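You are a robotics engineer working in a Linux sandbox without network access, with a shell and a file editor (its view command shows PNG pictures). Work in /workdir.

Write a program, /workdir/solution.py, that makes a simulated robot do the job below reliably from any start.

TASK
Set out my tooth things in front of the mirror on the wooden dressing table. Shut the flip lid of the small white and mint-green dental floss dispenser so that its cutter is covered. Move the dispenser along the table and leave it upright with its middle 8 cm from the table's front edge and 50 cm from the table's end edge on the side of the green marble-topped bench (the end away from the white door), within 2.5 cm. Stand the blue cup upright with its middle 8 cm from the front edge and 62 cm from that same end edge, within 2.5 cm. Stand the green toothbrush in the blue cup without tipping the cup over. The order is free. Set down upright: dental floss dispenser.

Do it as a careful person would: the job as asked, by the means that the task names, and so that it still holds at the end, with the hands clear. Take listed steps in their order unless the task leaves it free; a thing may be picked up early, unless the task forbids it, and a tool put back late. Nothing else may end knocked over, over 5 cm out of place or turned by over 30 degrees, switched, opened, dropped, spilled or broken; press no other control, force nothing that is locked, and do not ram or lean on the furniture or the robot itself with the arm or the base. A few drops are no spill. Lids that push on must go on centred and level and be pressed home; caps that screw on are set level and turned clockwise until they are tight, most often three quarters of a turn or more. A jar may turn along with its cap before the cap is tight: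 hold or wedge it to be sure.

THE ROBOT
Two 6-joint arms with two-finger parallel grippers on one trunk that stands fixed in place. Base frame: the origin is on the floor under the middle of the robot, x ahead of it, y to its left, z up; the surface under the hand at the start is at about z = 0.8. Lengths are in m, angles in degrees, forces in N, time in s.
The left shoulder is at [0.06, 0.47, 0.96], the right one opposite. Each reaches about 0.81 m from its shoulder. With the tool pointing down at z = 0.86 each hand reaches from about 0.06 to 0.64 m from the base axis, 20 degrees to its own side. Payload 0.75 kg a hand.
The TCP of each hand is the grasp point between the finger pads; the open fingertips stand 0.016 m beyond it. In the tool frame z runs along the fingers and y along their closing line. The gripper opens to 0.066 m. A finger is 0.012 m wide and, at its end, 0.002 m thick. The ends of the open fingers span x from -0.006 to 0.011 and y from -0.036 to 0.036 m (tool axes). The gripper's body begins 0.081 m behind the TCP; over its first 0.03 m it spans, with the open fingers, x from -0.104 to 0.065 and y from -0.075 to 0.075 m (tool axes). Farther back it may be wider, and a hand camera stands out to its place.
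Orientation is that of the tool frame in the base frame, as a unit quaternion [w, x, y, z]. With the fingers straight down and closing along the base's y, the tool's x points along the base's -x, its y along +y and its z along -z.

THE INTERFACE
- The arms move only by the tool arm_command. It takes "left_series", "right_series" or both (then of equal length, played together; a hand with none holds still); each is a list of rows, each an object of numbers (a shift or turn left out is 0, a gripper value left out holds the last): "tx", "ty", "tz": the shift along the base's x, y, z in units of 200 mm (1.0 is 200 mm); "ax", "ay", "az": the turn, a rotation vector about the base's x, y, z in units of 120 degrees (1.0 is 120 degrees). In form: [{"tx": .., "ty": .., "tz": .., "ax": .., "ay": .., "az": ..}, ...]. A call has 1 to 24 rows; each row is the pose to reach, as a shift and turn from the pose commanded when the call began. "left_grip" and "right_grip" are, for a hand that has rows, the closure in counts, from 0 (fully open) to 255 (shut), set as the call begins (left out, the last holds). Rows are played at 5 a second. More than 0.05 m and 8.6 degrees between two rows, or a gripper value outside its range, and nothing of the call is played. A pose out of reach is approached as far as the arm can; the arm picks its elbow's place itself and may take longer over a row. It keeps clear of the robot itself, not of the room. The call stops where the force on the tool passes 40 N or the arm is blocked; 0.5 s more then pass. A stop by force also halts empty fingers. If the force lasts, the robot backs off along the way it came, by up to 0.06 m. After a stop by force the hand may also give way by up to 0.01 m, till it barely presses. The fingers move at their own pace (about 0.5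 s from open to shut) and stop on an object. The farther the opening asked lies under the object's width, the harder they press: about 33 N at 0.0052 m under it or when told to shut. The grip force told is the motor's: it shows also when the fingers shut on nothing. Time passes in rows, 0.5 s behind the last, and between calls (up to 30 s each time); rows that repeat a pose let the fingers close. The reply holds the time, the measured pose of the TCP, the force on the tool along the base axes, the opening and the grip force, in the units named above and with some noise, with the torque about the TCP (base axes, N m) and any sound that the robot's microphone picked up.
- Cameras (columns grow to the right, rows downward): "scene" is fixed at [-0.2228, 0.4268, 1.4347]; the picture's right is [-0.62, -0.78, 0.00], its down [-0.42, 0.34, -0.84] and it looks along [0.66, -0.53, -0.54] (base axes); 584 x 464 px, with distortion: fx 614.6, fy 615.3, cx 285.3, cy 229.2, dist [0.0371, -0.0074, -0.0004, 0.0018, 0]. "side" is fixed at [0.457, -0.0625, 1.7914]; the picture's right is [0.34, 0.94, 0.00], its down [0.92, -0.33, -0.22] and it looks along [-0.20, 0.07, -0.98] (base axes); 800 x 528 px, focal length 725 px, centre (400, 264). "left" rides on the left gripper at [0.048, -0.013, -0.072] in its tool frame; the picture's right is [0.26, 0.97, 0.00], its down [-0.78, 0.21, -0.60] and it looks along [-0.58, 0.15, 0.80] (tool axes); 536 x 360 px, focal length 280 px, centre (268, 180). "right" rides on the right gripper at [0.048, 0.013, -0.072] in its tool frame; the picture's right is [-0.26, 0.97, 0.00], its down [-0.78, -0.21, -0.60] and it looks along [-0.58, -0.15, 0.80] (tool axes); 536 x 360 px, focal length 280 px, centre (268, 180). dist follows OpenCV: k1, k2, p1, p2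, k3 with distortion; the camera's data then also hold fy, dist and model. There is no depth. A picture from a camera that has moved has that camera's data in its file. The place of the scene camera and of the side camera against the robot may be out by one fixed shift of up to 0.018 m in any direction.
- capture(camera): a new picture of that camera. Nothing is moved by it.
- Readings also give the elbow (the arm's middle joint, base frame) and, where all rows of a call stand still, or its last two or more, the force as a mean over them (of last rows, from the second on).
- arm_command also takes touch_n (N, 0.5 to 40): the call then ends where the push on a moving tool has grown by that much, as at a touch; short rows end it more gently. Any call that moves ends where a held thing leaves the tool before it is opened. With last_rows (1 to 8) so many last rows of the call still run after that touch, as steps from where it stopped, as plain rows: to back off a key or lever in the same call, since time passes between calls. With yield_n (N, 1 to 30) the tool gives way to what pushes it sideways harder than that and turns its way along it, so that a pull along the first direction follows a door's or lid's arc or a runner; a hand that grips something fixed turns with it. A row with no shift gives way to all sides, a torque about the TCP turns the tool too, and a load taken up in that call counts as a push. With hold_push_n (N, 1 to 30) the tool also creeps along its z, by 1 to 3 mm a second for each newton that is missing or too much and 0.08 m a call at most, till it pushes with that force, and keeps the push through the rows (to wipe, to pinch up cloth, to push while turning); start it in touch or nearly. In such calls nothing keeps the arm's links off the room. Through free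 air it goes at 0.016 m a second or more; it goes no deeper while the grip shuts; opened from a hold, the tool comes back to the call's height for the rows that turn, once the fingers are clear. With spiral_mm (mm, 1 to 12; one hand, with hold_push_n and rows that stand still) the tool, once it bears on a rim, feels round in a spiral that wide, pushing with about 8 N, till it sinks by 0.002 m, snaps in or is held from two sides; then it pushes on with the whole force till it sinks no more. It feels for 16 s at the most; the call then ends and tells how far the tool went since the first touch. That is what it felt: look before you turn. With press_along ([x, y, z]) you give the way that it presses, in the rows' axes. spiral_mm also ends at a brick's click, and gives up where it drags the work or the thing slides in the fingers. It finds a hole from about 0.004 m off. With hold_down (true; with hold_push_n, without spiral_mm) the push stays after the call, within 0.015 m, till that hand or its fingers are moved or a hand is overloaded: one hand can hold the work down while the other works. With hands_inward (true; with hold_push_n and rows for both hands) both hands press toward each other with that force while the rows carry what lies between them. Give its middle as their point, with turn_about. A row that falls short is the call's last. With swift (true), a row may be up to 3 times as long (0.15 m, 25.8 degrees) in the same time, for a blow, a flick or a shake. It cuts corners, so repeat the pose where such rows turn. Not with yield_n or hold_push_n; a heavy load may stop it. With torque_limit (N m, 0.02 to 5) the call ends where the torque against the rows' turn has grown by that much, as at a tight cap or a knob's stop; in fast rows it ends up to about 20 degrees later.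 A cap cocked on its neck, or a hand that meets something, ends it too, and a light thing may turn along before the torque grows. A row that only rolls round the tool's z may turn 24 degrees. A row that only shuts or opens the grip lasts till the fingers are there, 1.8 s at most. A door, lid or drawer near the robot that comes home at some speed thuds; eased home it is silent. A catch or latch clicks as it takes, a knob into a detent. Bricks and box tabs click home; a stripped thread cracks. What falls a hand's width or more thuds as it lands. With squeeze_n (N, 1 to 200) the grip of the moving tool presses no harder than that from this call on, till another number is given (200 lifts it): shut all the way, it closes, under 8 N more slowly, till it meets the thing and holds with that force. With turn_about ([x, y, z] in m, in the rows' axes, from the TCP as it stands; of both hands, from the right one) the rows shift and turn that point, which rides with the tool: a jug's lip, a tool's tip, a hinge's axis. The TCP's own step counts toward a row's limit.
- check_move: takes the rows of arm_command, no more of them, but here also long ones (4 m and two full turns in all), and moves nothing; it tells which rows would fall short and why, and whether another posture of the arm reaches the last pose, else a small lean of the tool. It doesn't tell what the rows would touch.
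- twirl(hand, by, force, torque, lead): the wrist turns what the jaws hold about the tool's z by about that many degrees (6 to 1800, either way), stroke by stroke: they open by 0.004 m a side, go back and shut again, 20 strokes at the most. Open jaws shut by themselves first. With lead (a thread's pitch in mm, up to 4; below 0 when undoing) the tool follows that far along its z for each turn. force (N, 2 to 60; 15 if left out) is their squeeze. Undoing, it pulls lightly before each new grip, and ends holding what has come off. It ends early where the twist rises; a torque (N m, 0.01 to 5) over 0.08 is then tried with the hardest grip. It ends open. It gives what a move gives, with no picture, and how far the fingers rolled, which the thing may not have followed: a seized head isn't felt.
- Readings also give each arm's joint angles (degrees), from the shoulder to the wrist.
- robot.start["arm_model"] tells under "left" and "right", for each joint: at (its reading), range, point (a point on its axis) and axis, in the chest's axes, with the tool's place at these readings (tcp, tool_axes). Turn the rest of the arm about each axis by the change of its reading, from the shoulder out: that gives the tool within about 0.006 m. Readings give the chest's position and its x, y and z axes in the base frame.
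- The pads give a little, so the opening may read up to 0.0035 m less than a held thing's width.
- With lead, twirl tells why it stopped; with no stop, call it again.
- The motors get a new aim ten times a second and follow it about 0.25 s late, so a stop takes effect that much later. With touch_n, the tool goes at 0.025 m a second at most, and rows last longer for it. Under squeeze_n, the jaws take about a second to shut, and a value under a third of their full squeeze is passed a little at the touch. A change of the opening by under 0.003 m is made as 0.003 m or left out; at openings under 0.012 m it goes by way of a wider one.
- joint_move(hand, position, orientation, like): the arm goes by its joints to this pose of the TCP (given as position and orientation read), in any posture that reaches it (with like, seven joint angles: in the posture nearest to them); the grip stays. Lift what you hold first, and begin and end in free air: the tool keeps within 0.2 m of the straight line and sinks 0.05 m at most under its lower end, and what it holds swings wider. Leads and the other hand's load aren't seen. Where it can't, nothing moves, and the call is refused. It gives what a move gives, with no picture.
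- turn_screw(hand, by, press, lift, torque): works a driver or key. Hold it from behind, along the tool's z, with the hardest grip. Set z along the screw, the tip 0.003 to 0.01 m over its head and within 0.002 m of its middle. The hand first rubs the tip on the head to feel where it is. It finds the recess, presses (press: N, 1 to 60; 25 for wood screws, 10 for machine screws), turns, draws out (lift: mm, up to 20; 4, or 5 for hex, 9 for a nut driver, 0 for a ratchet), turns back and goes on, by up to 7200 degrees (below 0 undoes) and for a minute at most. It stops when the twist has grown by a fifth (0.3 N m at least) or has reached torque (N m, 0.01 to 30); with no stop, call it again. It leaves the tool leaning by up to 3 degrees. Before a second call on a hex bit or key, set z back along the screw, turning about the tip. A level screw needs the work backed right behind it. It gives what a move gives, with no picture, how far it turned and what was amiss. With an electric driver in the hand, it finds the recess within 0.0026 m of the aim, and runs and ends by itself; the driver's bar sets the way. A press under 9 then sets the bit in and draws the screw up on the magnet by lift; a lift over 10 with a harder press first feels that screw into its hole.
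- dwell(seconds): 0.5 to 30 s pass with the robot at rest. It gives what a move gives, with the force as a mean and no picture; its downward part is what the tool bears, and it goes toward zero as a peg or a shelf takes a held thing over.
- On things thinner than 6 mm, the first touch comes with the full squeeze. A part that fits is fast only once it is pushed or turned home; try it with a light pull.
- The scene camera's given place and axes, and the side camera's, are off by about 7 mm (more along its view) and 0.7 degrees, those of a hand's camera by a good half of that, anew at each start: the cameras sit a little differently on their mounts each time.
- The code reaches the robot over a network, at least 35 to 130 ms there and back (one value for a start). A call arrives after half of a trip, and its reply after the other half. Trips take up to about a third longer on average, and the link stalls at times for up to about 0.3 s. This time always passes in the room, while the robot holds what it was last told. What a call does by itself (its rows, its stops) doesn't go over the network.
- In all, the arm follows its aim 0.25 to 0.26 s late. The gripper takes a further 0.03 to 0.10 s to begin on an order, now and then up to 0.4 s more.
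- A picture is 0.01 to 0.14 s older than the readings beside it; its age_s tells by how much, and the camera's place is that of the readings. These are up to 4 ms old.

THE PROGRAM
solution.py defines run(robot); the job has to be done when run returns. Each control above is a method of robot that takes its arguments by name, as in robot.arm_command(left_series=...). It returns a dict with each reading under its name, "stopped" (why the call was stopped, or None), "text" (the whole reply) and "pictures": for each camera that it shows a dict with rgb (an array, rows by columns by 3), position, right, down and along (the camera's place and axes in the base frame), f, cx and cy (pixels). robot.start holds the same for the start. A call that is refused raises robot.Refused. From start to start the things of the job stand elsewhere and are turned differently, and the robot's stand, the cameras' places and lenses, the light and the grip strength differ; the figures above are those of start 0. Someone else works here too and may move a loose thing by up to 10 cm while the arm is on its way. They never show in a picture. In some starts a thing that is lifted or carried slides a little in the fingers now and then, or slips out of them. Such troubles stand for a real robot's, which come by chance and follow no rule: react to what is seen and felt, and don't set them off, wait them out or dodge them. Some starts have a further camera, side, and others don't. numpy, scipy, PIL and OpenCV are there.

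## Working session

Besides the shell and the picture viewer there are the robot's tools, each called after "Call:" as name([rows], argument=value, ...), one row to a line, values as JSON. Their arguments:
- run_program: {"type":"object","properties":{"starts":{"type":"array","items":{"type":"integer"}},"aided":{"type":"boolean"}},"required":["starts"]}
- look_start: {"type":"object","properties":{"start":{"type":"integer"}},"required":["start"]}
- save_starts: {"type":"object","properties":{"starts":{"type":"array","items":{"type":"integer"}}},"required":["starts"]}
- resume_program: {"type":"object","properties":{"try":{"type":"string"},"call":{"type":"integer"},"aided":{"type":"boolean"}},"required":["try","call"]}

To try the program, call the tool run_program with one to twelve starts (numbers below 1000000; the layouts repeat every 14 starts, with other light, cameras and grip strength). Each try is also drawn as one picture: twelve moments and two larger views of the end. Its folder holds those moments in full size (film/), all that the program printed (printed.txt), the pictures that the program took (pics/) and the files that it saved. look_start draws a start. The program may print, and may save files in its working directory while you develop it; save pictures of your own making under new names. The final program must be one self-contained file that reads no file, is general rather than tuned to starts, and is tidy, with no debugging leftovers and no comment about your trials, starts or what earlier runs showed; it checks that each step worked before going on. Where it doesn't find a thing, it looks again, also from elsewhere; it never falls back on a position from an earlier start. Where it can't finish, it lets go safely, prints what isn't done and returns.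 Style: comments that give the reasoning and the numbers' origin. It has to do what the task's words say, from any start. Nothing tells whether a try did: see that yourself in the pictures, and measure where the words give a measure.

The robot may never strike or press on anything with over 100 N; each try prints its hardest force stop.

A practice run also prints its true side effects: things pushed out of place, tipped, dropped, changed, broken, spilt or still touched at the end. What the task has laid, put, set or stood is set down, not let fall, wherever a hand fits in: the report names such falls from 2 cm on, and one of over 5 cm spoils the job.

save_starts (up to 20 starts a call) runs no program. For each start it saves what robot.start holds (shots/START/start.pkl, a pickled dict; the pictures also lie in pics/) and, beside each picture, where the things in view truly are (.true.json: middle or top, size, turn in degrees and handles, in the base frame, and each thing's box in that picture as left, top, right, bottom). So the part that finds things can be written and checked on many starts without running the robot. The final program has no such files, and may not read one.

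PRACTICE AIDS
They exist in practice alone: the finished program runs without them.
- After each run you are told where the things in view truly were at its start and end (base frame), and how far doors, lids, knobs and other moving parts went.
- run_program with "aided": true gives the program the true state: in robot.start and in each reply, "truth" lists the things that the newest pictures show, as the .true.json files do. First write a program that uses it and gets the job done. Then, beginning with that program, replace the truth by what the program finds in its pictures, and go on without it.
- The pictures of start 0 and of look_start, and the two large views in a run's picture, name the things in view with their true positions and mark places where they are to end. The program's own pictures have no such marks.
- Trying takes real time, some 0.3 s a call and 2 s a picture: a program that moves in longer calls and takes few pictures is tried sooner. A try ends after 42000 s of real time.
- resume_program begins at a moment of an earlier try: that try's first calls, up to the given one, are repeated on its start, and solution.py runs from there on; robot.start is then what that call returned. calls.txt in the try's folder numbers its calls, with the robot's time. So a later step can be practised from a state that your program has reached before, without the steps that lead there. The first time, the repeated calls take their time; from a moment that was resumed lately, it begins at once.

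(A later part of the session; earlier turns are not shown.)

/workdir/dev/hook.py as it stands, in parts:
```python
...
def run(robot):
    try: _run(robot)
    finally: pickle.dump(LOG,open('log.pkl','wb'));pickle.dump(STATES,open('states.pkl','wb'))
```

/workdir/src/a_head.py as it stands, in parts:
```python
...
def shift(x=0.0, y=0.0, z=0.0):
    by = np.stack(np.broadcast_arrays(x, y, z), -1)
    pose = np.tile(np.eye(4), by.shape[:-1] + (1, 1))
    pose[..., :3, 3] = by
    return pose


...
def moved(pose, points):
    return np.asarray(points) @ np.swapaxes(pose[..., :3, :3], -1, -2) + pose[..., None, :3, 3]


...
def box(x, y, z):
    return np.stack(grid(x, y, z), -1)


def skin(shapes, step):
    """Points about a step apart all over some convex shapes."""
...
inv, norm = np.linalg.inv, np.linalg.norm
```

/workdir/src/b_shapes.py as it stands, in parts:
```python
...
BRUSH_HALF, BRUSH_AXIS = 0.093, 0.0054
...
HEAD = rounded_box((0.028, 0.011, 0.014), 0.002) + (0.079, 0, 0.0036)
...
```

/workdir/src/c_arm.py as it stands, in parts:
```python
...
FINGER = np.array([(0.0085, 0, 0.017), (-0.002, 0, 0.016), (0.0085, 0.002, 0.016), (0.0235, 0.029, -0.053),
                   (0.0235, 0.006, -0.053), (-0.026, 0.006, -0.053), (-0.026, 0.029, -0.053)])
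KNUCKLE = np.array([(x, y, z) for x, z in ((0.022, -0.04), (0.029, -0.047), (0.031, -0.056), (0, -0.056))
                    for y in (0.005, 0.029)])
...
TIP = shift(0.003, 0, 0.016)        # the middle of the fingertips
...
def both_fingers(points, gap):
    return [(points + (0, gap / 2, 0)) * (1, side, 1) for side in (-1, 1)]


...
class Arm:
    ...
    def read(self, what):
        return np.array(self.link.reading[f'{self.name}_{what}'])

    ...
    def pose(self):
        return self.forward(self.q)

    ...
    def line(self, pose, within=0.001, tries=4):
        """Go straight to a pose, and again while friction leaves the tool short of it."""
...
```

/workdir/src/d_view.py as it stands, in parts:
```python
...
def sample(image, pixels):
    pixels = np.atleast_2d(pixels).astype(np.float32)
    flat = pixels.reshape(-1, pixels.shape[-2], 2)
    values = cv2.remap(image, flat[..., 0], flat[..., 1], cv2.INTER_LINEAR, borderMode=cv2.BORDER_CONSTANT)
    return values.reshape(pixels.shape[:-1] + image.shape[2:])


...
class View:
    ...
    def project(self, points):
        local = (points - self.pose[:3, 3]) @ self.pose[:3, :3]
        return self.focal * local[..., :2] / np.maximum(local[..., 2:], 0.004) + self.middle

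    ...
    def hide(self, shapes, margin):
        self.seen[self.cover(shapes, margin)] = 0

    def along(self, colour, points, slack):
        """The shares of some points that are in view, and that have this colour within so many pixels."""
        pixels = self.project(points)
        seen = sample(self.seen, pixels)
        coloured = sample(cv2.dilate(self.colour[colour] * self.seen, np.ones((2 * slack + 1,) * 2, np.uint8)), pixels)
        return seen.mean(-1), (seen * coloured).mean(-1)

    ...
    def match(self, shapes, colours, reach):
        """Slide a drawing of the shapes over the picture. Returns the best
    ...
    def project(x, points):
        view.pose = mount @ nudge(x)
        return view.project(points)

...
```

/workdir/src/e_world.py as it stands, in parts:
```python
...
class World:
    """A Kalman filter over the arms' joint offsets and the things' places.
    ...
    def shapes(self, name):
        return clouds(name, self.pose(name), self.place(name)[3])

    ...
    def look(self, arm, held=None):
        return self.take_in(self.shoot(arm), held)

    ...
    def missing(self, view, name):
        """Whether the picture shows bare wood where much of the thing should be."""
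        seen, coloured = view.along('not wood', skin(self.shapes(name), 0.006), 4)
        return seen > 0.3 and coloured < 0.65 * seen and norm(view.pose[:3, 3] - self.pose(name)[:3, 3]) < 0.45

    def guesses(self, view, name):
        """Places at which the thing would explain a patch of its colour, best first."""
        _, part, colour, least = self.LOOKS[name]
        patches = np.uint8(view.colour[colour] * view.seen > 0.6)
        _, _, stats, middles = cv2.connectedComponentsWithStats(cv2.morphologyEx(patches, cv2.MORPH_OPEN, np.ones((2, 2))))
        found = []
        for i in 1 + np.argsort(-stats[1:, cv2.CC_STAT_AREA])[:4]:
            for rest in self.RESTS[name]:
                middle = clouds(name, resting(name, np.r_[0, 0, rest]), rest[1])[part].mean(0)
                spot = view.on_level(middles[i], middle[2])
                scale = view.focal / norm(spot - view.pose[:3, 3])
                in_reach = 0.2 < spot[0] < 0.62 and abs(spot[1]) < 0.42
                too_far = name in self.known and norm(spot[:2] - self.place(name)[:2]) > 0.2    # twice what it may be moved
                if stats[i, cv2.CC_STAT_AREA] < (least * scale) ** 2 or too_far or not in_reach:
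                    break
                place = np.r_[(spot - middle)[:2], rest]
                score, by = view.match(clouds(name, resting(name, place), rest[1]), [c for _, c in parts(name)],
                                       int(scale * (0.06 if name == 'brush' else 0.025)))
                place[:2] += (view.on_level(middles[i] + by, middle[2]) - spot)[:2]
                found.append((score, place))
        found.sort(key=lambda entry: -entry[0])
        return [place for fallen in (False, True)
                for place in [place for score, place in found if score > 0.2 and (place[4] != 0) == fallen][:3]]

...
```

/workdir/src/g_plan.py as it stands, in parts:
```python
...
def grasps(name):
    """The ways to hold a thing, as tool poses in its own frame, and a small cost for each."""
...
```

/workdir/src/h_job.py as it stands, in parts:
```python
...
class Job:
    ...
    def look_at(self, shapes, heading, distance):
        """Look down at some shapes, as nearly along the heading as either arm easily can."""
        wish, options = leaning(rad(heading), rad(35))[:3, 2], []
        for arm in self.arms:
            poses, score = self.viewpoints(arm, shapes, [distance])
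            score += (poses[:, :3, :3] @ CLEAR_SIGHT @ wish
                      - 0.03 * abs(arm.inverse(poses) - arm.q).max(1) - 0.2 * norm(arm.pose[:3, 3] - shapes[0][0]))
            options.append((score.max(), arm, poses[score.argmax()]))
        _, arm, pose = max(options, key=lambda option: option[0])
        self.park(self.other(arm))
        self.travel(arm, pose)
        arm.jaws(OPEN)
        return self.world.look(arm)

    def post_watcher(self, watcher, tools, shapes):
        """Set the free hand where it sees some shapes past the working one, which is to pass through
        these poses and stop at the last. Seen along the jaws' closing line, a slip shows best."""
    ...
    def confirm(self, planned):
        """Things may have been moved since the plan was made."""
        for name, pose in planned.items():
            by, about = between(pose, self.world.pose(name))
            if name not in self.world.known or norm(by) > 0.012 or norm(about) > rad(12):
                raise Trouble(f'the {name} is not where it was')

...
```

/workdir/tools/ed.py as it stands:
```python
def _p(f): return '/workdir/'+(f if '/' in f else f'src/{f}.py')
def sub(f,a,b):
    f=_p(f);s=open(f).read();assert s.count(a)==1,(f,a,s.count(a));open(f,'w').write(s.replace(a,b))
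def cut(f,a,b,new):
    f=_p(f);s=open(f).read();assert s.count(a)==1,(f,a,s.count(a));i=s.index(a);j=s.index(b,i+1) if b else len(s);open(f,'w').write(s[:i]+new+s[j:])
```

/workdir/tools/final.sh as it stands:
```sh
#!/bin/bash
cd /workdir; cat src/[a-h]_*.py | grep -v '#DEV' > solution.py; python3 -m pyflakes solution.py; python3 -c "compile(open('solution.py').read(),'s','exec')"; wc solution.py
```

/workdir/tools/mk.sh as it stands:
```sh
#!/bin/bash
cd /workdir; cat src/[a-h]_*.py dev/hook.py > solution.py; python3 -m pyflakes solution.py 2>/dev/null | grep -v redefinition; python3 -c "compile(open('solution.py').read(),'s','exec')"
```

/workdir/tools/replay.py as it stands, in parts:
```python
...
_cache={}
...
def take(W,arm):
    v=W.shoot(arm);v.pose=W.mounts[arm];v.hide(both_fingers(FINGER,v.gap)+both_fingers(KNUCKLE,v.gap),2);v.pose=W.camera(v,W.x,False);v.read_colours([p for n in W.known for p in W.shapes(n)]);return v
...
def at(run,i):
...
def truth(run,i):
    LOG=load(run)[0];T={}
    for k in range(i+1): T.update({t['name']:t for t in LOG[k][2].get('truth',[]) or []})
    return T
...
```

View /workdir/view/a.png

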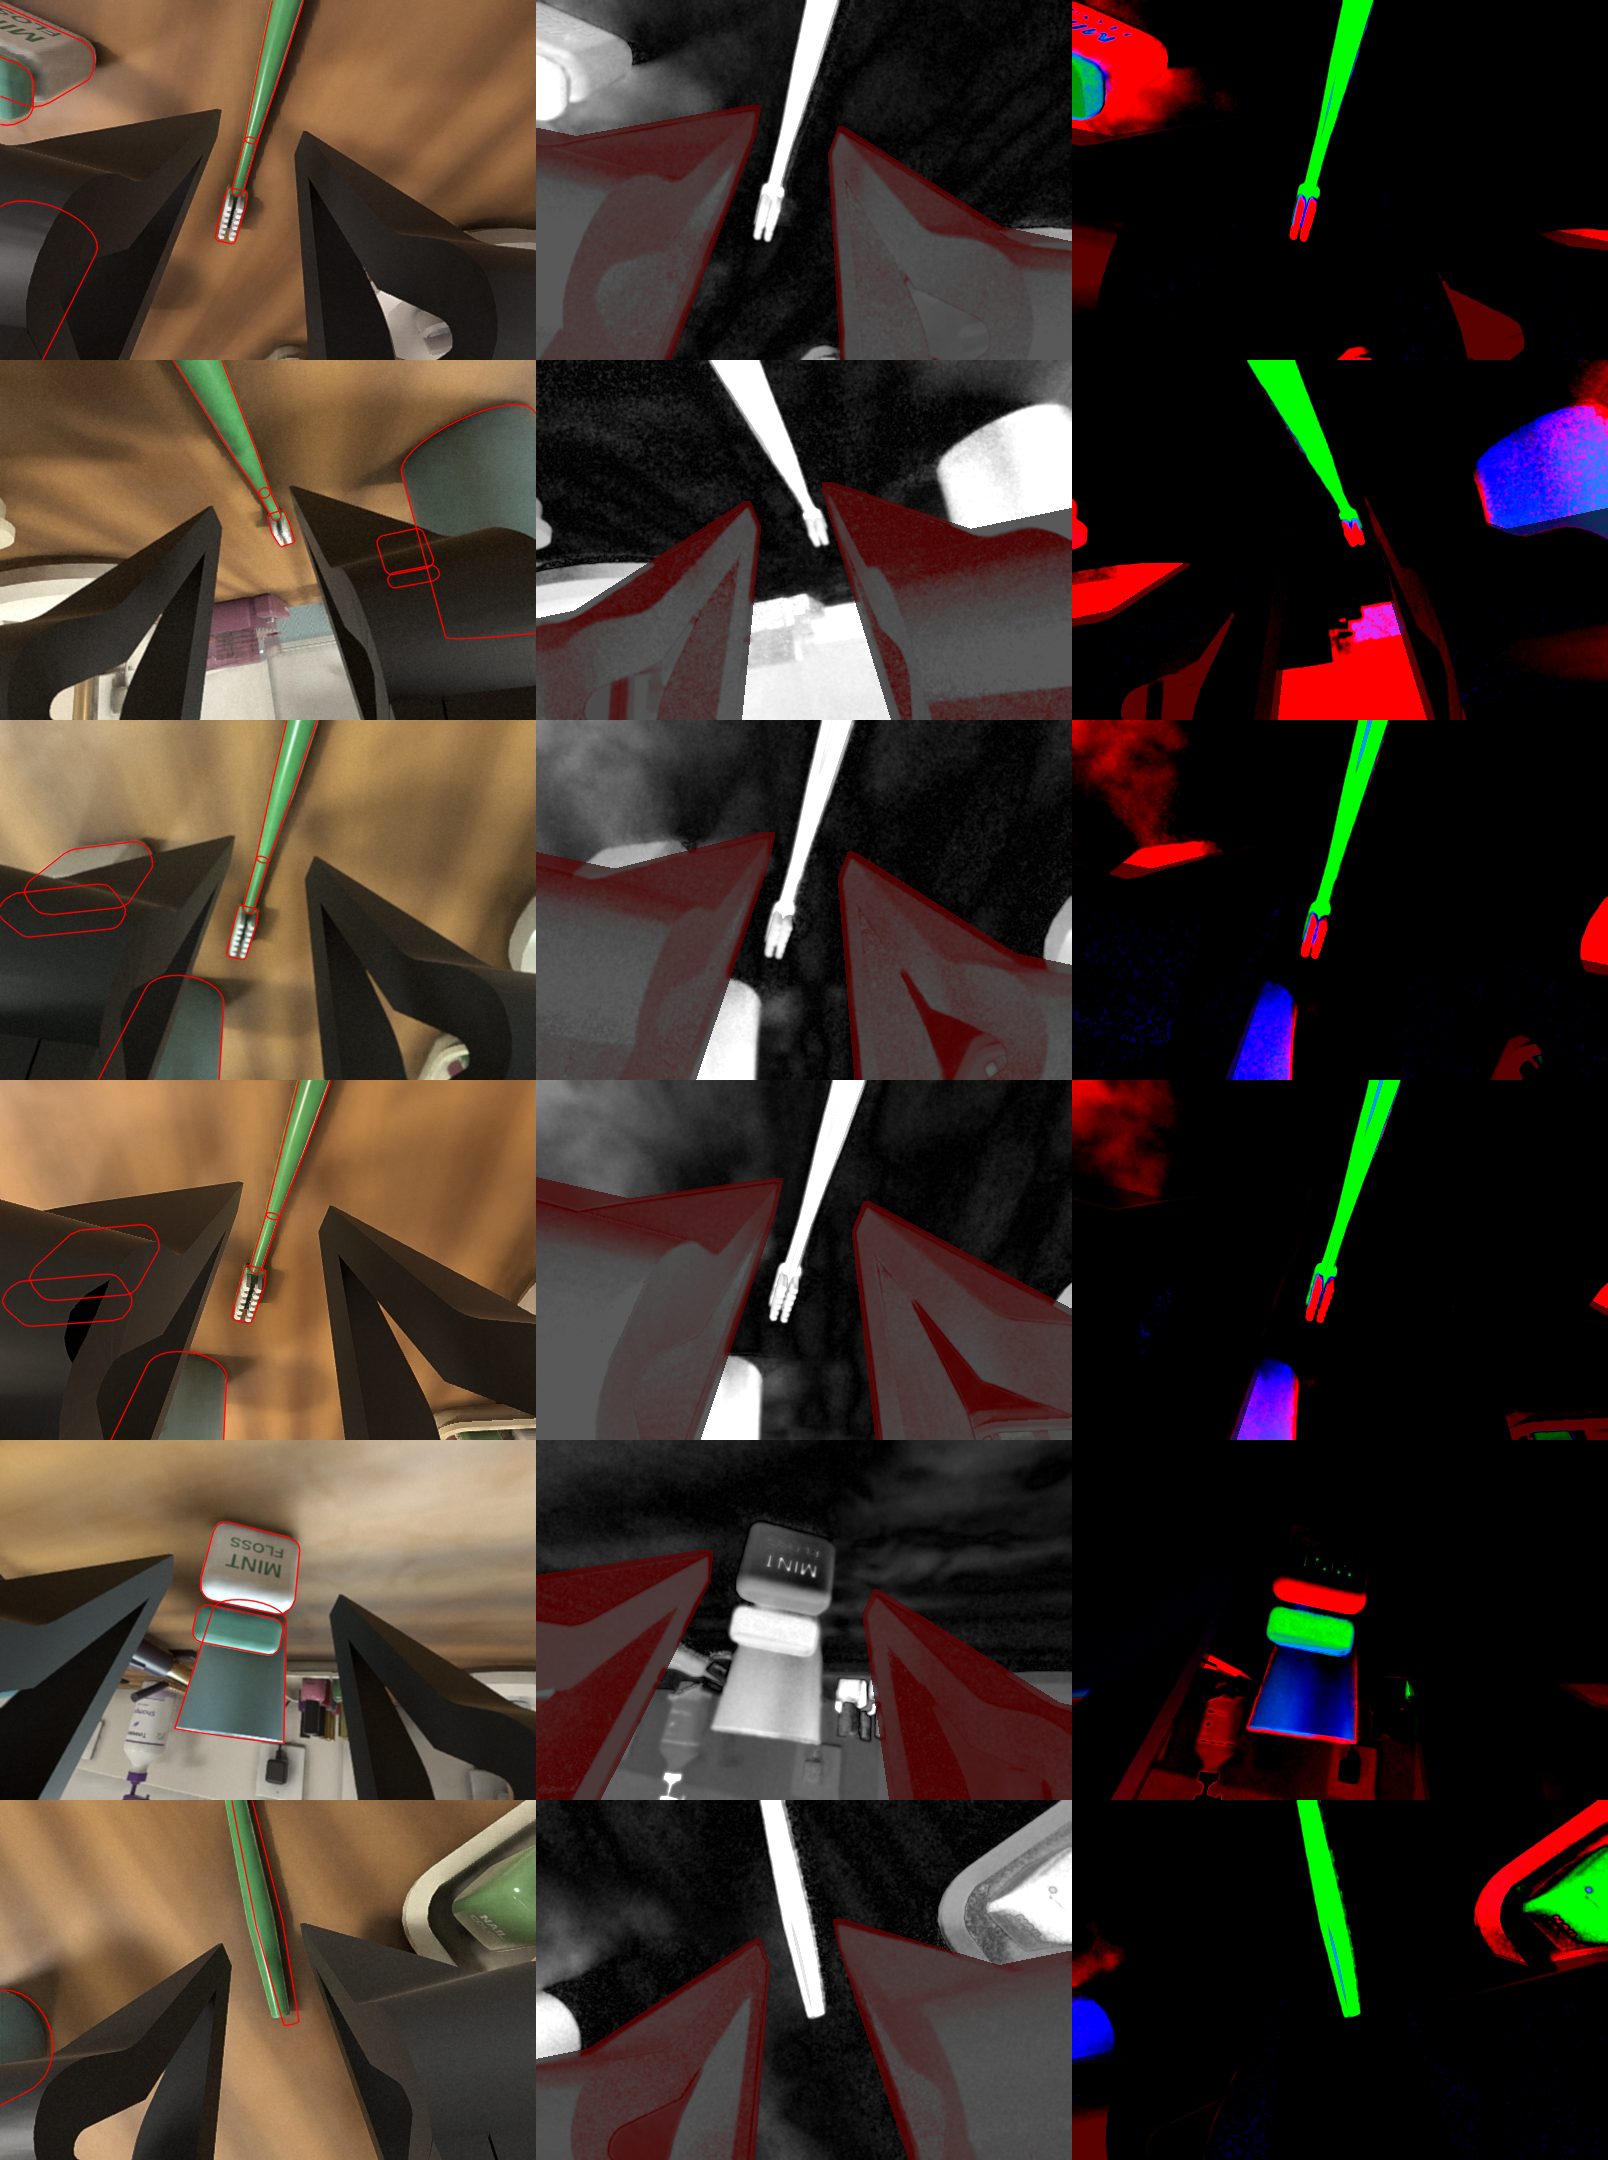

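```bash
cd /workdir; python3 - <<'E'
exec(open('/workdir/tools/ed.py').read())
sub('e_world','''    def guesses(self, view, name):''','''    def slid(self, view):
        """How far the lying brush is shifted along itself. Its long edges hardly tell that, but its ends do."""
        x, slide = np.arange(-0.2, 0.2, 0.002), np.arange(-0.1, 0.101, 0.002)
        axis = moved(self.pose('brush'), box(x, [0], [0]))[:, None]
        (seen, green), (_, other) = (view.along(colour, axis, 3) for colour in ('green', 'not wood'))
        on_brush = x - slide[:, None]
        score = ((2 * np.where(on_brush < HEAD[:, 0].min(), green, other) - seen) * (abs(on_brush) < BRUSH_HALF)).sum(1)
        return slide[np.argmax(score - 100 * abs(slide))]       # a fifth of the way must show it

    def guesses(self, view, name):''')
E
cat > tools/slid.py <<'E'
import sys;sys.argv=sys.argv[:1]
exec(open('/workdir/tools/replay.py').read().split("if __name__")[0])
import re
job,W,arm=at('021_start95',194);v=take(W,arm)
x=np.arange(-.14,.14,.005)
for back in (-.03,0):
  for g in grasps('brush')[0][::1]:
    v.seen[:]=1;v.pose=W.mounts[arm];v.hide(both_fingers(FINGER,.028)+both_fingers(KNUCKLE,.028),2)
    p=moved(inv(g@shift(z=back)),box(x,[0],[0]));s=sample(v.seen,v.project(p))[0] if sample(v.seen,v.project(p)).ndim>1 else sample(v.seen,v.project(p))
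    print(back,'%.0f'%((g@TIP)[0,3]*1000),'%.0f'%np.degrees(np.arcsin(g[0,2])),'%+.0f'%g[1,1],'%.0f..%.0f'%(x[s>.5].min()*1000,x[s>.5].max()*1000),end=' | ')
  print()
for f in sorted(glob.glob('runs/0[23]*/dev.txt')+glob.glob('runs/01[89]*/dev.txt')):
    L=open(f).read().split('\n');run=f[5:-8]
    if run[:3] in('023','025','026','027','028'): continue
    for i,l in enumerate(L):
        m=re.match(r'\[\d+\] grip (\w+) brush',l)
        if m:
            k=int([x for x in L[max(i-6,0):i] if f' look {m[1]}' in x][-1].split()[0][1:-1])
            job,W,arm=at(run,k);v=W.look(arm);x0=W.x.copy();out=[]
            for s in (0,-.1,-.07,-.04,-.025,.025,.04,.07,.1):
                W.x=x0.copy();W.x[33:35]-=s*W.pose('brush')[:2,0];out.append('%4.0f'%(W.slid(v)*1000))
            print(run,k,*out)
    _cache.clear()
E
timeout 560 python3 tools/slid.py
```

```text
-0.03 20 35 -1 -90..65 | -0.03 20 35 +1 -30..140 | -0.03 20 15 -1 -135..60 | -0.03 20 15 +1 -20..140 | -0.03 20 -0 -1 -140..60 | -0.03 20 -0 +1 -20..140 | -0.03 20 -15 -1 -140..60 | -0.03 20 -15 +1 -20..140 | -0.03 20 -30 -1 -140..70 | -0.03 20 -30 +1 -20..140 | -0.03 20 -42 -1 -140..80 | -0.03 20 -42 +1 -30..125 | -0.03 -40 35 -1 -140..5 | -0.03 -40 35 +1 -90..140 | -0.03 -40 15 -1 -140..0 | -0.03 -40 15 +1 -80..140 | -0.03 -40 -0 -1 -140..0 | -0.03 -40 -0 +1 -80..140 | -0.03 -40 -15 -1 -140..0 | -0.03 -40 -15 +1 -80..115 | -0.03 -40 -30 -1 -140..10 | -0.03 -40 -30 +1 -80..80 | -0.03 -40 -42 -1 -140..20 | -0.03 -40 -42 +1 -90..65 | 
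0 20 35 -1 -55..65 | 0 20 35 +1 -35..140 | 0 20 15 -1 -85..60 | 0 20 15 +1 -25..140 | 0 20 -0 -1 -140..60 | 0 20 -0 +1 -20..140 | 0 20 -15 -1 -140..65 | 0 20 -15 +1 -20..125 | 0 20 -30 -1 -140..70 | 0 20 -30 +1 -25..100 | 0 20 -42 -1 -140..80 | 0 20 -42 +1 -30..90 | 0 -40 35 -1 -115..5 | 0 -40 35 +1 -95..140 | 0 -40 15 -1 -140..0 | 0 -40 15 +1 -85..140 | 0 -40 -0 -1 -140..0 | 0 -40 -0 +1 -80..135 | 0 -40 -15 -1 -140..5 | 0 -40 -15 +1 -80..65 | 0 -40 -30 -1 -140..10 | 0 -40 -30 +1 -85..40 | 0 -40 -42 -1 -140..20 | 0 -40 -42 +1 -90..30 | 
018_start72 173  -16 -100  -86  -56  -40   10   24   54   84
018_start73 146   -2 -100  -72  -42  -28   22   36   66   96
018_start73 196  -14 -100  -84  -54  -40   10   24   54   84
018_start74 213  -10 -100  -80  -50  -36   14   28   58   88
018_start76 189   -8 -100  -78  -48  -34   16   30   60   90
018_start79 188   -8 -100  -78  -48  -32   18   32   62   92
018_start82 155    6  -56  -26  -34  -20   30   46   76  100
018_start82 206  -10 -100  -80  -50  -34   16   30   60   90
018_start85 214   10  -90  -60  -30  -14   34   50   80  100
018_start91 159  -12 -100  -82  -52  -38   12   28   58   88
018_start91 233  -10 -100  -80  -50  -36   14   28   58   88
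019_start70 234  -14 -100  -84  -54  -40   10   24   54   84
019_start70 280    2  -98  -68  -38  -22   28   42   72  100
019_start70 304    2  -98  -68  -38  -22   26   42   72  100
019_start70 337  -10 -100  -80  -50  -36   14   28   58   88
019_start75 225  -10 -100  -80  -50  -34   14   30   60   90
019_start78 231  -16 -100  -86  -56  -40    8   24   54   84
019_start78 265  -14 -100  -84  -54  -40   10   24   54   84
019_start80 197  -12 -100  -82  -52  -38   12   26   56   86
019_start80 358  -16 -100  -86  -56  -42    8   22   52   82
020_start70 196  -14 -100  -84  -54  -40   10   26   56   86
020_start80 199   -6 -100  -76  -46  -30   18   34   64   94
020_start84 199  -12 -100  -82  -52  -38   12   26   56   86
020_start87 149    0 -100  -70  -40  -24    0    4   34   64
020_start87 203  -10 -100  -80  -50  -34   16   30   60   90
020_start89 402  -18 -100  -88  -58  -44    6   20   50   80
020_start93 247   14  -86  -56  -26  -12   38   54   84  100
020_start93 272  -12 -100  -82  -52  -36   12   28   58   88
021_start89 171   -6 -100  -76  -46  -32   18   32   62   92
021_start93 190   -6 -100  -76  -46  -32   18   32   62   92
021_start94 144  -16 -100  -86  -56  -42    8   24   54   84
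021_start94 239   14  -84  -54  -24  -10   40   54   84  100
021_start94 268   -8 -100  -78  -48  -34   16   32   62   92
021_start95 194   10  -90  -60  -30  -14   34   50   80  100
021_start96 163   10  -88  -58  -28  -14   34   50   80  100
021_start96 190   -8 -100  -78  -48  -34   16   30   60   90
021_start97 218   12  -88  -58  -28  -12   38   52   82  100
030_start114 283  -16 -100  -86  -56  -40    8   24   54   84
```

```bash
cd /workdir; python3 - <<'E'
exec(open('/workdir/tools/ed.py').read())
sub('e_world',"box(x, [0], [0]))[:, None]\n        (seen, green), (_, other) = (view.along(colour, axis, 3)","box(x, [0], [0.003]))[:, None]       # along its top\n        (seen, green), (_, other) = (view.along(colour, axis, 1)")
E
cat > tools/slid.py <<'E'
import sys;sys.argv,args=sys.argv[:1],sys.argv[1:]
exec(open('/workdir/tools/replay.py').read().split("if __name__")[0])
import re
for f in sorted(glob.glob('runs/0[23]*/dev.txt')+glob.glob('runs/01[89]*/dev.txt'))[int(args[0])::2]:
    L=open(f).read().split('\n');run=f[5:-8]
    if run[:3] in('023','025','026','027','028'): continue
    for i,l in enumerate(L):
        m=re.match(r'\[\d+\] grip (\w+) brush',l)
        if m:
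            k=int([x for x in L[max(i-6,0):i] if f' look {m[1]}' in x][-1].split()[0][1:-1]);out=[]
            for s in (0,-.07,-.04,-.025,.025,.04,.07):
                job,W,arm=at(run,k);p=W.pose('brush');W.x[33:35]-=s*p[:2,0];v=W.look(arm)
                out.append('%s%4.0f/%-4.0f'%('S' if 'brush' in v.shows else 'k' if 'brush' in W.known else '-',(inv(W.pose('brush'))@p)[0,3]*1000,W.slid(v)*1000))
            print(run,k,*out,flush=True)
    _cache.clear()
E
(OMP_NUM_THREADS=1 timeout 560 python3 tools/slid.py 0 > view/sa.txt 2>&1 & OMP_NUM_THREADS=1 timeout 560 python3 tools/slid.py 1 > view/sb.txt 2>&1; wait); cat view/sa.txt view/sb.txt
```

```text
018_start72 173 S  -0/-4   k -70/-72  k -40/-42  k -25/-28  k  25/22   k  40/38   k  70/68  
018_start74 213 S  -1/-2   k -70/-70  k -40/-40  k -25/-26  k  25/24   k  40/40   -  70/70  
018_start79 188 S  -0/0    k -70/-70  k -40/-40  k -25/-26  k  25/24   k  40/40   k  70/70  
018_start85 214 k   0/4    k -70/-64  k -40/-34  k -25/-20  k  25/28   k  40/44   k  70/74  
019_start70 234 S  -0/-4   k -70/-72  k -40/-42  k -25/-28  k  25/22   k  40/38   k  70/68  
019_start70 280 S   0/4    k -70/-66  k -40/-36  k -25/-20  k  25/30   -  40/44   -  70/74  
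019_start70 304 S   0/4    k -70/-66  k -40/-36  k -25/-22  k  25/28   k  40/44   -  70/74  
019_start70 337 S  -3/2    k -70/-60  k -40/-30  k -25/-16  k  25/34   k  40/50   -  70/80  
019_start78 231 S  -0/-4   k -70/-66  k -40/-36  k -25/-22  k  25/28   k  40/42   k  70/72  
019_start78 265 S  -0/-4   k -70/-70  k -40/-40  k -25/-24  k  25/26   k  40/40   k  70/70  
020_start70 196 S  -0/-4   k -70/-72  k -40/-42  k -25/-28  k  25/22   k  40/38   k  70/68  
020_start84 199 S  -0/-4   k -70/-72  k -40/-42  k -25/-28  k  25/22   k  40/38   k  70/68  
020_start89 402 S   0/-12  k -70/-82  k -40/-52  k -25/-38  k  25/12   k  40/28   k  70/58  
021_start89 171 S  -1/2    k -70/-66  k -40/-36  S -25/-20  k  25/28   k  40/44   k  70/74  
021_start94 144 S  -0/-4   k -70/-74  k -40/-44  k -25/-28  k  25/22   k  40/36   k  70/66  
021_start94 239 k   0/4    k -70/-66  k -40/-36  k -25/-20  k  25/28   k  40/44   k  70/74  
021_start94 268 S  -1/-2   k -70/-72  k -40/-42  k -25/-26  k  25/24   k  40/38   k  70/68  
021_start96 163 S  -0/2    S   1/2    S   1/2    S   1/4    S   1/2    S   1/2    S   1/2   
021_start96 190 S  -1/0    k -70/-68  k -40/-38  k -25/-24  k  25/26   k  40/42   -  70/72  
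018_start73 146 S  -0/4    k -70/-66  k -40/-36  k -25/-20  k  25/28   k  40/44   k  70/74  
018_start73 196 S  -0/0    k -70/-70  k -40/-40  k -25/-24  k  25/24   k  40/40   k  70/70  
018_start76 189 S   1/0    k -70/-70  k -40/-40  k -25/-26  k  25/24   k  40/40   k  70/70  
018_start82 155 S  -0/2    k -70/-66  k -40/-36  k -25/-22  k  25/28   k  40/42   k  70/72  
018_start82 206 S  -0/0    k -70/-68  k -40/-38  k -25/-24  k  25/26   k  40/42   -  70/72  
018_start91 159 S  -0/-6   k -70/-76  k -40/-46  k -25/-30  k  25/20   k  40/34   k  70/64  
018_start91 233 S  -0/-2   k -70/-72  k -40/-42  k -25/-26  k  25/24   k  40/38   k  70/68  
019_start75 225 S  -1/2    k -70/-66  k -40/-36  k -25/-22  k  25/28   k  40/42   k  70/72  
019_start80 197 S  -1/-2   k -70/-70  k -40/-40  k -25/-26  k  25/24   k  40/40   k  70/70  
019_start80 358 S  -0/-4   k -70/-74  k -40/-44  k -25/-30  k  25/20   k  40/36   k  70/66  
020_start80 199 S  -0/0    k -70/-68  k -40/-38  k -25/-24  k  25/26   k  40/42   -  70/72  
020_start87 149 S   0/0    k -70/-68  k -40/-38  k -25/-22  k  25/0    k  40/4    k  70/34  
020_start87 203 S  -0/0    k -70/-68  k -40/-38  k -25/-24  k  25/26   k  40/40   k  70/70  
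020_start93 247 S   0/6    S   1/6    S   1/6    S   1/6    S   1/6    S   2/8    S   1/6   
020_start93 272 S  -0/-2   k -70/-72  k -40/-42  k -25/-28  k  25/22   k  40/38   k  70/68  
021_start93 190 S  -0/0    k -70/-70  k -40/-40  k -25/-24  k  25/26   k  40/40   k  70/70  
021_start95 194 S   0/6    k -70/-64  k -40/-34  k -25/-20  k  25/30   k  40/44   k  70/74  
021_start97 218 k   0/8    k -70/-62  k -40/-32  k -25/-18  k  25/32   k  40/48   k  70/78  
030_start114 283 S  -0/-2   k -70/-68  k -40/-38  k -25/-24  k  25/26   k  40/40   k  70/70  
```

```bash
cd /workdir; python3 - <<'E'
exec(open('/workdir/tools/ed.py').read())
sub('e_world','''        """Whether the picture shows bare wood where much of the thing should be."""
        seen, coloured = view.along('not wood', skin(self.shapes(name), 0.006), 4)
        return seen > 0.3 and coloured < 0.65 * seen and norm(view.pose[:3, 3] - self.pose(name)[:3, 3]) < 0.45
''','''        """Whether the picture shows bare wood where much of the thing should be, or the brush's end elsewhere."""
        distance = norm(view.pose[:3, 3] - self.pose(name)[:3, 3])
        if name == 'brush' and distance < 0.2 and abs(self.slid(view)) > 0.016:     # it reads up to 12 mm wrong
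            return True
        seen, coloured = view.along('not wood', skin(self.shapes(name), 0.006), 4)
        return seen > 0.3 and coloured < 0.65 * seen and distance < 0.45
''')
E
cat > tools/slid2.py <<'E'
# false alarms of the slide check in all near looks of aided logs
import sys;sys.argv,args=sys.argv[:1],sys.argv[1:]
exec(open('/workdir/tools/replay.py').read().split("if __name__")[0])
import re
n=0
for f in sorted(glob.glob('runs/0[23]*/dev.txt')+glob.glob('runs/01[89]*/dev.txt'))[int(args[0])::2]:
    L=open(f).read().split('\n');run=f[5:-8]
    if run[:3] in('023','025','026','027','028'): continue
    for l in L:
        m=re.match(r'\[(\d+)\]  look',l)
        if m:
            k=int(m[1]);job,W,arm=at(run,k)
            if 'brush' not in W.known or W.in_cup is not None: continue
            d=norm((arm.pose@W.mounts[arm])[:3,3]-W.pose('brush')[:3,3])
            if d>.205: continue
            n+=1;p=W.pose('brush')[:3,3];rec=[]
            _m=World.missing
            def missing(s,v,name):
                r=_m(s,v,name)
                if name=='brush': rec.append((r,s.slid(v)))
                return r
            World.missing=missing;v=W.look(arm);World.missing=_m
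            if rec and rec[0][0]: print(run,k,'d %.2f'%d,rec,'was lost' if "lost:{'brush'}" in l else 'NEW','true off',(truth(run,k)['toothbrush']['centre']-p)*1000,flush=True)
    _cache.clear()
print(n,'looks')
E
(OMP_NUM_THREADS=1 timeout 560 python3 tools/slid2.py 0 > view/sa.txt 2>&1 & OMP_NUM_THREADS=1 timeout 560 python3 tools/slid2.py 1 > view/sb.txt 2>&1; wait); cat view/sa.txt view/sb.txt
```

```text
018_start74 179 d 0.16 [(True, np.float64(-0.06399999999999997))] NEW true off [-1.77  1.73  2.6 ]
021_start89 95 d 0.14 [(True, np.float64(-0.02799999999999994))] NEW true off [3.59 0.77 2.6 ]
128 looks
018_start76 165 d 0.17 [(True, np.float64(0.10000000000000017))] was lost true off [33.81 86.75  2.6 ]
018_start91 110 d 0.17 [(True, np.float64(-0.05999999999999997))] NEW true off [-0.41  7.98  2.6 ]
019_start80 313 d 0.16 [(True, np.float64(0.10000000000000017))] was lost true off [-18.75  66.08   2.6 ]
020_start87 131 d 0.20 [(np.True_, np.float64(8.326672684688674e-17))] was lost true off [ 30.42 -44.19   2.6 ]
020_start93 191 d 0.13 [(True, np.float64(0.10000000000000017))] was lost true off [-57.97 -15.2    2.6 ]
021_start95 90 d 0.17 [(True, np.float64(-0.023999999999999938))] NEW true off [-5.41 -2.68  2.6 ]
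030_start114 180 d 0.15 [(True, np.float64(-0.05799999999999997))] NEW true off [ 1.9 -3.2  2.6]
138 looks
```

```bash
cd /workdir; python3 - <<'E'
exec(open('/workdir/tools/ed.py').read())
sub('e_world','''        """Whether the picture shows bare wood where much of the thing should be, or the brush's end elsewhere."""
        distance = norm(view.pose[:3, 3] - self.pose(name)[:3, 3])
        if name == 'brush' and distance < 0.2 and abs(self.slid(view)) > 0.016:     # it reads up to 12 mm wrong
            return True
        seen, coloured = view.along('not wood', skin(self.shapes(name), 0.006), 4)
        return seen > 0.3 and coloured < 0.65 * seen and distance < 0.45
''','''        """Whether the picture shows bare wood where much of the thing should be."""
        seen, coloured = view.along('not wood', skin(self.shapes(name), 0.006), 4)
        return seen > 0.3 and coloured < 0.65 * seen and norm(view.pose[:3, 3] - self.pose(name)[:3, 3]) < 0.45
''')
sub('e_world','''        """How far the lying brush is shifted along itself. Its long edges hardly tell that, but its ends do."""''',
'''        """How far the lying brush is shifted along itself, to about 1 cm, in a close view from between the fingers.
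        Its long edges hardly tell that, but the end that is in view does."""''')
sub('e_world',"return slide[np.argmax(score - 100 * abs(slide))]       # a fifth of the way must show it","return slide[np.argmax(score - 100 * abs(slide))]       # where the picture leaves it open, it has not moved")
sub('h_job','''        self.world.look(arm)
        self.confirm(planned)
        arm.line(self.world.pose(name) @ grasp)
''','''        view = self.world.look(arm)
        if name == 'brush' and name not in view.shows and abs(self.world.slid(view)) > 0.016:
            self.world.known.discard(name)
        self.confirm(planned)
        arm.line(self.world.pose(name) @ grasp)
''')
E
bash tools/mk.sh; grep -n "def slid" -A10 src/e_world.py
```

```text
119:    def slid(self, view):
120-        """How far the lying brush is shifted along itself, to about 1 cm, in a close view from between the fingers.
121-        Its long edges hardly tell that, but the end that is in view does."""
122-        x, slide = np.arange(-0.2, 0.2, 0.002), np.arange(-0.1, 0.101, 0.002)
123-        axis = moved(self.pose('brush'), box(x, [0], [0.003]))[:, None]       # along its top
124-        (seen, green), (_, other) = (view.along(colour, axis, 1) for colour in ('green', 'not wood'))
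125-        on_brush = x - slide[:, None]
126-        score = ((2 * np.where(on_brush < HEAD[:, 0].min(), green, other) - seen) * (abs(on_brush) < BRUSH_HALF)).sum(1)
127-        return slide[np.argmax(score - 100 * abs(slide))]       # where the picture leaves it open, it has not moved
128-
129-    def guesses(self, view, name):
```

```bash
cd /workdir; bash tools/final.sh 2>/dev/null; cp solution.py dev/final_v3.py; diff dev/final_v2.py dev/final_v3.py
```

```text
 1487  9607 79446 solution.py
659a660,669
>     def slid(self, view):
>         """How far the lying brush is shifted along itself, to about 1 cm, in a close view from between the fingers.
>         Its long edges hardly tell that, but the end that is in view does."""
>         x, slide = np.arange(-0.2, 0.2, 0.002), np.arange(-0.1, 0.101, 0.002)
>         axis = moved(self.pose('brush'), box(x, [0], [0.003]))[:, None]       # along its top
>         (seen, green), (_, other) = (view.along(colour, axis, 1) for colour in ('green', 'not wood'))
>         on_brush = x - slide[:, None]
>         score = ((2 * np.where(on_brush < HEAD[:, 0].min(), green, other) - seen) * (abs(on_brush) < BRUSH_HALF)).sum(1)
>         return slide[np.argmax(score - 100 * abs(slide))]       # where the picture leaves it open, it has not moved
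> 
1177c1187,1189
<         self.world.look(arm)
---
>         view = self.world.look(arm)
>         if name == 'brush' and name not in view.shows and abs(self.world.slid(view)) > 0.016:
>             self.world.known.discard(name)
```

Call:
run_program(starts=[124,125,126,127,128,129,130,131,132,133,134,135])

```text
start 124: the program ran to its end; ended at 412 s after 284 calls; force stops 0; side effects: none; picture: runs/031_start124/film.png
truly, at the start (base frame, m): dental floss box lid middle [0.291, -0.103, 0.842], turned to 110.0 degrees (shut 0.0, open 130.0); dental floss box middle [0.303, -0.091, 0.818], turned 136.0 degrees; dressing table top [0.362, -0.11, 0.8], turned -90.0 degrees; rinse cup middle [0.426, -0.14, 0.843], turned 1.0 degrees; toothbrush middle [0.381, 0.058, 0.808], turned -170.0 degrees; curling iron switch middle [0.396, -0.28, 0.841], slid to 0.0 (shut 0.0, open 0.022); curling iron middle [0.513, -0.28, 0.821], turned 0.0 degrees; curling iron clamp middle [0.546, -0.28, 0.844], turned to -0.0 degrees (shut 0.0, open 25.0); mirror face middle [0.623, 0.05, 1.035], turned to 0.0 degrees (shut 0.0, open 40.0); nail polish bottle cap middle [0.574, -0.128, 0.855], turned -85.0 degrees; nail polish bottle cap middle [0.574, -0.092, 0.855], turned -82.0 degrees; nail polish bottle middle [0.574, -0.128, 0.825], turned -85.0 degrees; nail polish bottle cap middle [0.61, -0.128, 0.855], turned -81.0 degrees; hair wax jar lid middle [0.4, 0.332, 0.843], turned -91.0 degrees; nail polish bottle middle [0.574, -0.092, 0.825], turned -82.0 degrees; nail polish bottle cap middle [0.61, -0.093, 0.855], turned -94.0 degrees
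truly, at the end (base frame, m): dental floss box lid middle [0.353, 0.105, 0.842], turned to -0.0 degrees (shut 0.0, open 130.0); dental floss box middle [0.353, 0.105, 0.818], turned -179.0 degrees; dressing table top [0.362, -0.11, 0.8], turned -90.0 degrees; rinse cup middle [0.355, -0.013, 0.843], turned 2.0 degrees; toothbrush middle [0.344, -0.034, 0.888], turned -116.0 degrees; lipstick cap middle [0.36, 0.47, 0.847], turned -94.0 degrees; lipstick cap middle [0.391, 0.471, 0.847], turned -89.0 degrees; lipstick middle [0.36, 0.47, 0.832], turned -94.0 degrees; hair wax jar lid middle [0.4, 0.332, 0.843], turned -91.0 degrees; lipstick middle [0.391, 0.471, 0.832], turned -89.0 degrees; claw hair clip jaw middle [0.396, 0.412, 0.815], turned to -0.0 degrees (shut 0.0, open 38.0); lipstick middle [0.42, 0.47, 0.832], turned -84.0 degrees; hair wax jar middle [0.4, 0.332, 0.823], turned -91.0 degrees; claw hair clip middle [0.416, 0.411, 0.822], turned -92.0 degrees; curling iron switch middle [0.396, -0.28, 0.841], slid to 0.0 (shut 0.0, open 0.022); eye shadow compact lid middle [0.39, 0.532, 0.815], turned to -0.0 degrees (shut 0.0, open 115.0)
truly, parts that move: dental floss box lid turns from 0 (shut) to 130 (open) degrees: 110 at the start, -0 to 110.1 on the way, -0 at the end; curling iron switch slides from 0 (shut) to 22 (open) mm: 0 at the start, 0 to 0 on the way, 0 at the end; curling iron clamp turns from 0 (shut) to 25 (open) degrees: -0 at the start, -0 to -0 on the way, -0 at the end; mirror face turns from 0 (shut) to 40 (open) degrees: 0 at the start, 0 to 0 on the way, 0 at the end; hair dryer switch slides from 0 (shut) to 24 (open) mm: -0 at the start, -0 to -0 on the way, -0 at the end; lighted mirror dial turns from 0 (shut) to 120 (open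) degrees: 0 at the start, 0 to 0 on the way, 0 at the end; center dresser drawer slides from 0 (shut) to 328 (open) mm: 0 at the start, 0 to 0 on the way, 0 at the end; heated roller set switch slides from 0 (shut) to 16 (open) mm: 0 at the start, 0 to 0 on the way, 0 at the end
The tooth things are set out.

start 125: the program ran to its end; ended at 364 s after 246 calls; force stops 0; side effects: none; picture: runs/031_start125/film.png
truly, at the start (base frame, m): dental floss box lid middle [0.297, -0.127, 0.842], turned to 110.0 degrees (shut 0.0, open 130.0); dental floss box middle [0.313, -0.126, 0.818], turned 95.0 degrees; dressing table top [0.362, -0.16, 0.8], turned -90.0 degrees; rinse cup middle [0.39, -0.112, 0.843], turned -177.0 degrees; toothbrush middle [0.438, 0.098, 0.808], turned -111.0 degrees; curling iron switch middle [0.396, -0.33, 0.841], slid to 0.0 (shut 0.0, open 0.022); curling iron middle [0.513, -0.33, 0.821], turned 0.0 degrees; nail polish bottle cap middle [0.574, -0.178, 0.855], turned -85.0 degrees; nail polish bottle cap middle [0.574, -0.142, 0.855], turned -82.0 degrees; curling iron clamp middle [0.546, -0.33, 0.844], turned to -0.0 degrees (shut 0.0, open 25.0); hair wax jar lid middle [0.4, 0.282, 0.843], turned -91.0 degrees; nail polish bottle middle [0.574, -0.178, 0.825], turned -85.0 degrees; nail polish bottle cap middle [0.61, -0.178, 0.855], turned -81.0 degrees; nail polish bottle cap middle [0.61, -0.143, 0.855], turned -94.0 degrees; nail polish bottle middle [0.574, -0.142, 0.825], turned -82.0 degrees; mirror face middle [0.623, 0.0, 1.035], turned to 0.0 degrees (shut 0.0, open 40.0)
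truly, at the end (base frame, m): dental floss box lid middle [0.35, 0.056, 0.842], turned to -0.0 degrees (shut 0.0, open 130.0); dental floss box middle [0.35, 0.056, 0.818], turned 0.0 degrees; dressing table top [0.362, -0.16, 0.8], turned -90.0 degrees; rinse cup middle [0.353, -0.063, 0.843], turned -176.0 degrees; toothbrush middle [0.347, -0.086, 0.889], turned -104.0 degrees; lipstick cap middle [0.36, 0.42, 0.847], turned -94.0 degrees; lipstick cap middle [0.391, 0.421, 0.847], turned -89.0 degrees; lipstick middle [0.36, 0.42, 0.832], turned -94.0 degrees; lipstick cap middle [0.42, 0.42, 0.847], turned -84.0 degrees; curling iron switch middle [0.396, -0.33, 0.841], slid to 0.0 (shut 0.0, open 0.022); lipstick middle [0.391, 0.421, 0.832], turned -89.0 degrees; eye shadow compact lid middle [0.39, 0.482, 0.815], turned to -0.0 degrees (shut 0.0, open 115.0); lipstick middle [0.42, 0.42, 0.832], turned -84.0 degrees; claw hair clip jaw middle [0.396, 0.362, 0.815], turned to -0.0 degrees (shut 0.0, open 38.0); hair wax jar lid middle [0.4, 0.282, 0.843], turned -91.0 degrees; eye shadow compact middle [0.391, 0.482, 0.805], turned -89.0 degrees
truly, parts that move: dental floss box lid turns from 0 (shut) to 130 (open) degrees: 110 at the start, -0 to 110.1 on the way, -0 at the end; curling iron switch slides from 0 (shut) to 22 (open) mm: 0 at the start, 0 to 0 on the way, 0 at the end; curling iron clamp turns from 0 (shut) to 25 (open) degrees: -0 at the start, -0 to -0 on the way, -0 at the end; mirror face turns from 0 (shut) to 40 (open) degrees: 0 at the start, 0 to 0 on the way, 0 at the end; hair dryer switch slides from 0 (shut) to 24 (open) mm: -0 at the start, -0 to -0 on the way, -0 at the end; lighted mirror dial turns from 0 (shut) to 120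 (open) degrees: 0 at the start, 0 to 0 on the way, 0 at the end; claw hair clip jaw turns from 0 (shut) to 38 (open) degrees: -0 at the start, -0 to -0 on the way, -0 at the end; heated roller set switch slides from 0 (shut) to 16 (open) mm: 0 at the start, 0 to 0 on the way, 0 at the end
The tooth things are set out.

start 126: the program ran to its end; ended at 334 s after 227 calls; force stops 0; side effects: none; picture: runs/031_start126/film.png
truly, at the start (base frame, m): dental floss box lid middle [0.367, 0.019, 0.842], turned to 110.0 degrees (shut 0.0, open 130.0); dental floss box middle [0.382, 0.012, 0.818], turned 66.0 degrees; dressing table top [0.362, -0.06, 0.8], turned -90.0 degrees; rinse cup middle [0.378, -0.079, 0.843], turned -162.0 degrees; toothbrush middle [0.43, 0.141, 0.808], turned 100.0 degrees; curling iron switch middle [0.396, -0.23, 0.841], slid to 0.0 (shut 0.0, open 0.022); mirror face middle [0.623, 0.1, 1.035], turned to 0.0 degrees (shut 0.0, open 40.0); curling iron middle [0.513, -0.23, 0.821], turned 0.0 degrees; hair wax jar lid middle [0.4, 0.382, 0.843], turned -91.0 degrees; nail polish bottle cap middle [0.574, -0.078, 0.855], turned -85.0 degrees; nail polish bottle cap middle [0.574, -0.042, 0.855], turned -82.0 degrees; curling iron clamp middle [0.546, -0.23, 0.844], turned to -0.0 degrees (shut 0.0, open 25.0); hair wax jar middle [0.4, 0.382, 0.823], turned -91.0 degrees; nail polish bottle middle [0.574, -0.078, 0.825], turned -85.0 degrees; lighted mirror dial middle [0.586, 0.1, 0.835], turned to 0.0 degrees (shut 0.0, open 120.0); nail polish bottle middle [0.574, -0.042, 0.825], turned -82.0 degrees
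truly, at the end (base frame, m): dental floss box lid middle [0.355, 0.161, 0.842], turned to -0.0 degrees (shut 0.0, open 130.0); dental floss box middle [0.355, 0.161, 0.818], turned 180.0 degrees; dressing table top [0.362, -0.06, 0.8], turned -90.0 degrees; rinse cup middle [0.352, 0.045, 0.843], turned -159.0 degrees; toothbrush middle [0.375, 0.05, 0.888], turned 12.0 degrees; hair wax jar lid middle [0.4, 0.382, 0.843], turned -91.0 degrees; hair wax jar middle [0.4, 0.382, 0.823], turned -91.0 degrees; claw hair clip jaw middle [0.396, 0.462, 0.815], turned to -0.0 degrees (shut 0.0, open 38.0); hair dryer switch middle [0.393, -0.556, 0.843], slid to -0.0 (shut 0.0, open 0.024); claw hair clip middle [0.416, 0.461, 0.822], turned -92.0 degrees; curling iron switch middle [0.396, -0.23, 0.841], slid to 0.0 (shut 0.0, open 0.022); hair dryer middle [0.434, -0.502, 0.837], turned -90.0 degrees; curling iron middle [0.513, -0.23, 0.821], turned 0.0 degrees; heated roller set middle [0.586, 0.44, 0.825], turned -90.0 degrees; curling iron clamp middle [0.546, -0.23, 0.844], turned to -0.0 degrees (shut 0.0, open 25.0); curling iron cord middle [0.548, -0.279, 0.809]
truly, parts that move: dental floss box lid turns from 0 (shut) to 130 (open) degrees: 110 at the start, -0 to 110.1 on the way, -0 at the end; curling iron switch slides from 0 (shut) to 22 (open) mm: 0 at the start, 0 to 0 on the way, 0 at the end; mirror face turns from 0 (shut) to 40 (open) degrees: 0 at the start, 0 to 0 on the way, 0 at the end; curling iron clamp turns from 0 (shut) to 25 (open) degrees: -0 at the start, -0 to -0 on the way, -0 at the end; lighted mirror dial turns from 0 (shut) to 120 (open) degrees: 0 at the start, 0 to 0 on the way, 0 at the end; center dresser drawer slides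 from 0 (shut) to 328 (open) mm: 0 at the start, 0 to 0 on the way, 0 at the end; heated roller set switch slides from 0 (shut) to 16 (open) mm: 0 at the start, 0 to 0 on the way, 0 at the end; heated roller set lid turns from 0 (shut) to 100 (open) degrees: -0 at the start, -0 to -0 on the way, -0 at the end
The tooth things are set out.

start 127: the program ran to its end; ended at 366 s after 242 calls; force stops 0; side effects: none; picture: runs/031_start127/film.png
truly, at the start (base frame, m): dental floss box lid middle [0.366, -0.201, 0.842], turned to 110.0 degrees (shut 0.0, open 130.0); dental floss box middle [0.382, -0.2, 0.818], turned 93.0 degrees; dressing table top [0.362, -0.16, 0.8], turned -90.0 degrees; rinse cup middle [0.408, -0.092, 0.843], turned -164.0 degrees; toothbrush middle [0.435, 0.087, 0.808], turned -80.0 degrees; mirror face middle [0.623, 0.0, 1.035], turned to 0.0 degrees (shut 0.0, open 40.0); curling iron switch middle [0.396, -0.33, 0.841], slid to 0.0 (shut 0.0, open 0.022); hair wax jar lid middle [0.4, 0.282, 0.843], turned -91.0 degrees; hair wax jar middle [0.4, 0.282, 0.823], turned -91.0 degrees; lighted mirror dial middle [0.586, 0.0, 0.835], turned to 0.0 degrees (shut 0.0, open 120.0); nail polish bottle cap middle [0.574, -0.142, 0.855], turned -82.0 degrees; curling iron middle [0.513, -0.33, 0.821], turned 0.0 degrees; nail polish bottle cap middle [0.574, -0.178, 0.855], turned -85.0 degrees; nail polish bottle middle [0.574, -0.142, 0.825], turned -82.0 degrees; curling iron clamp middle [0.546, -0.33, 0.844], turned to -0.0 degrees (shut 0.0, open 25.0); lighted mirror middle [0.622, 0.0, 0.918], turned -90.0 degrees
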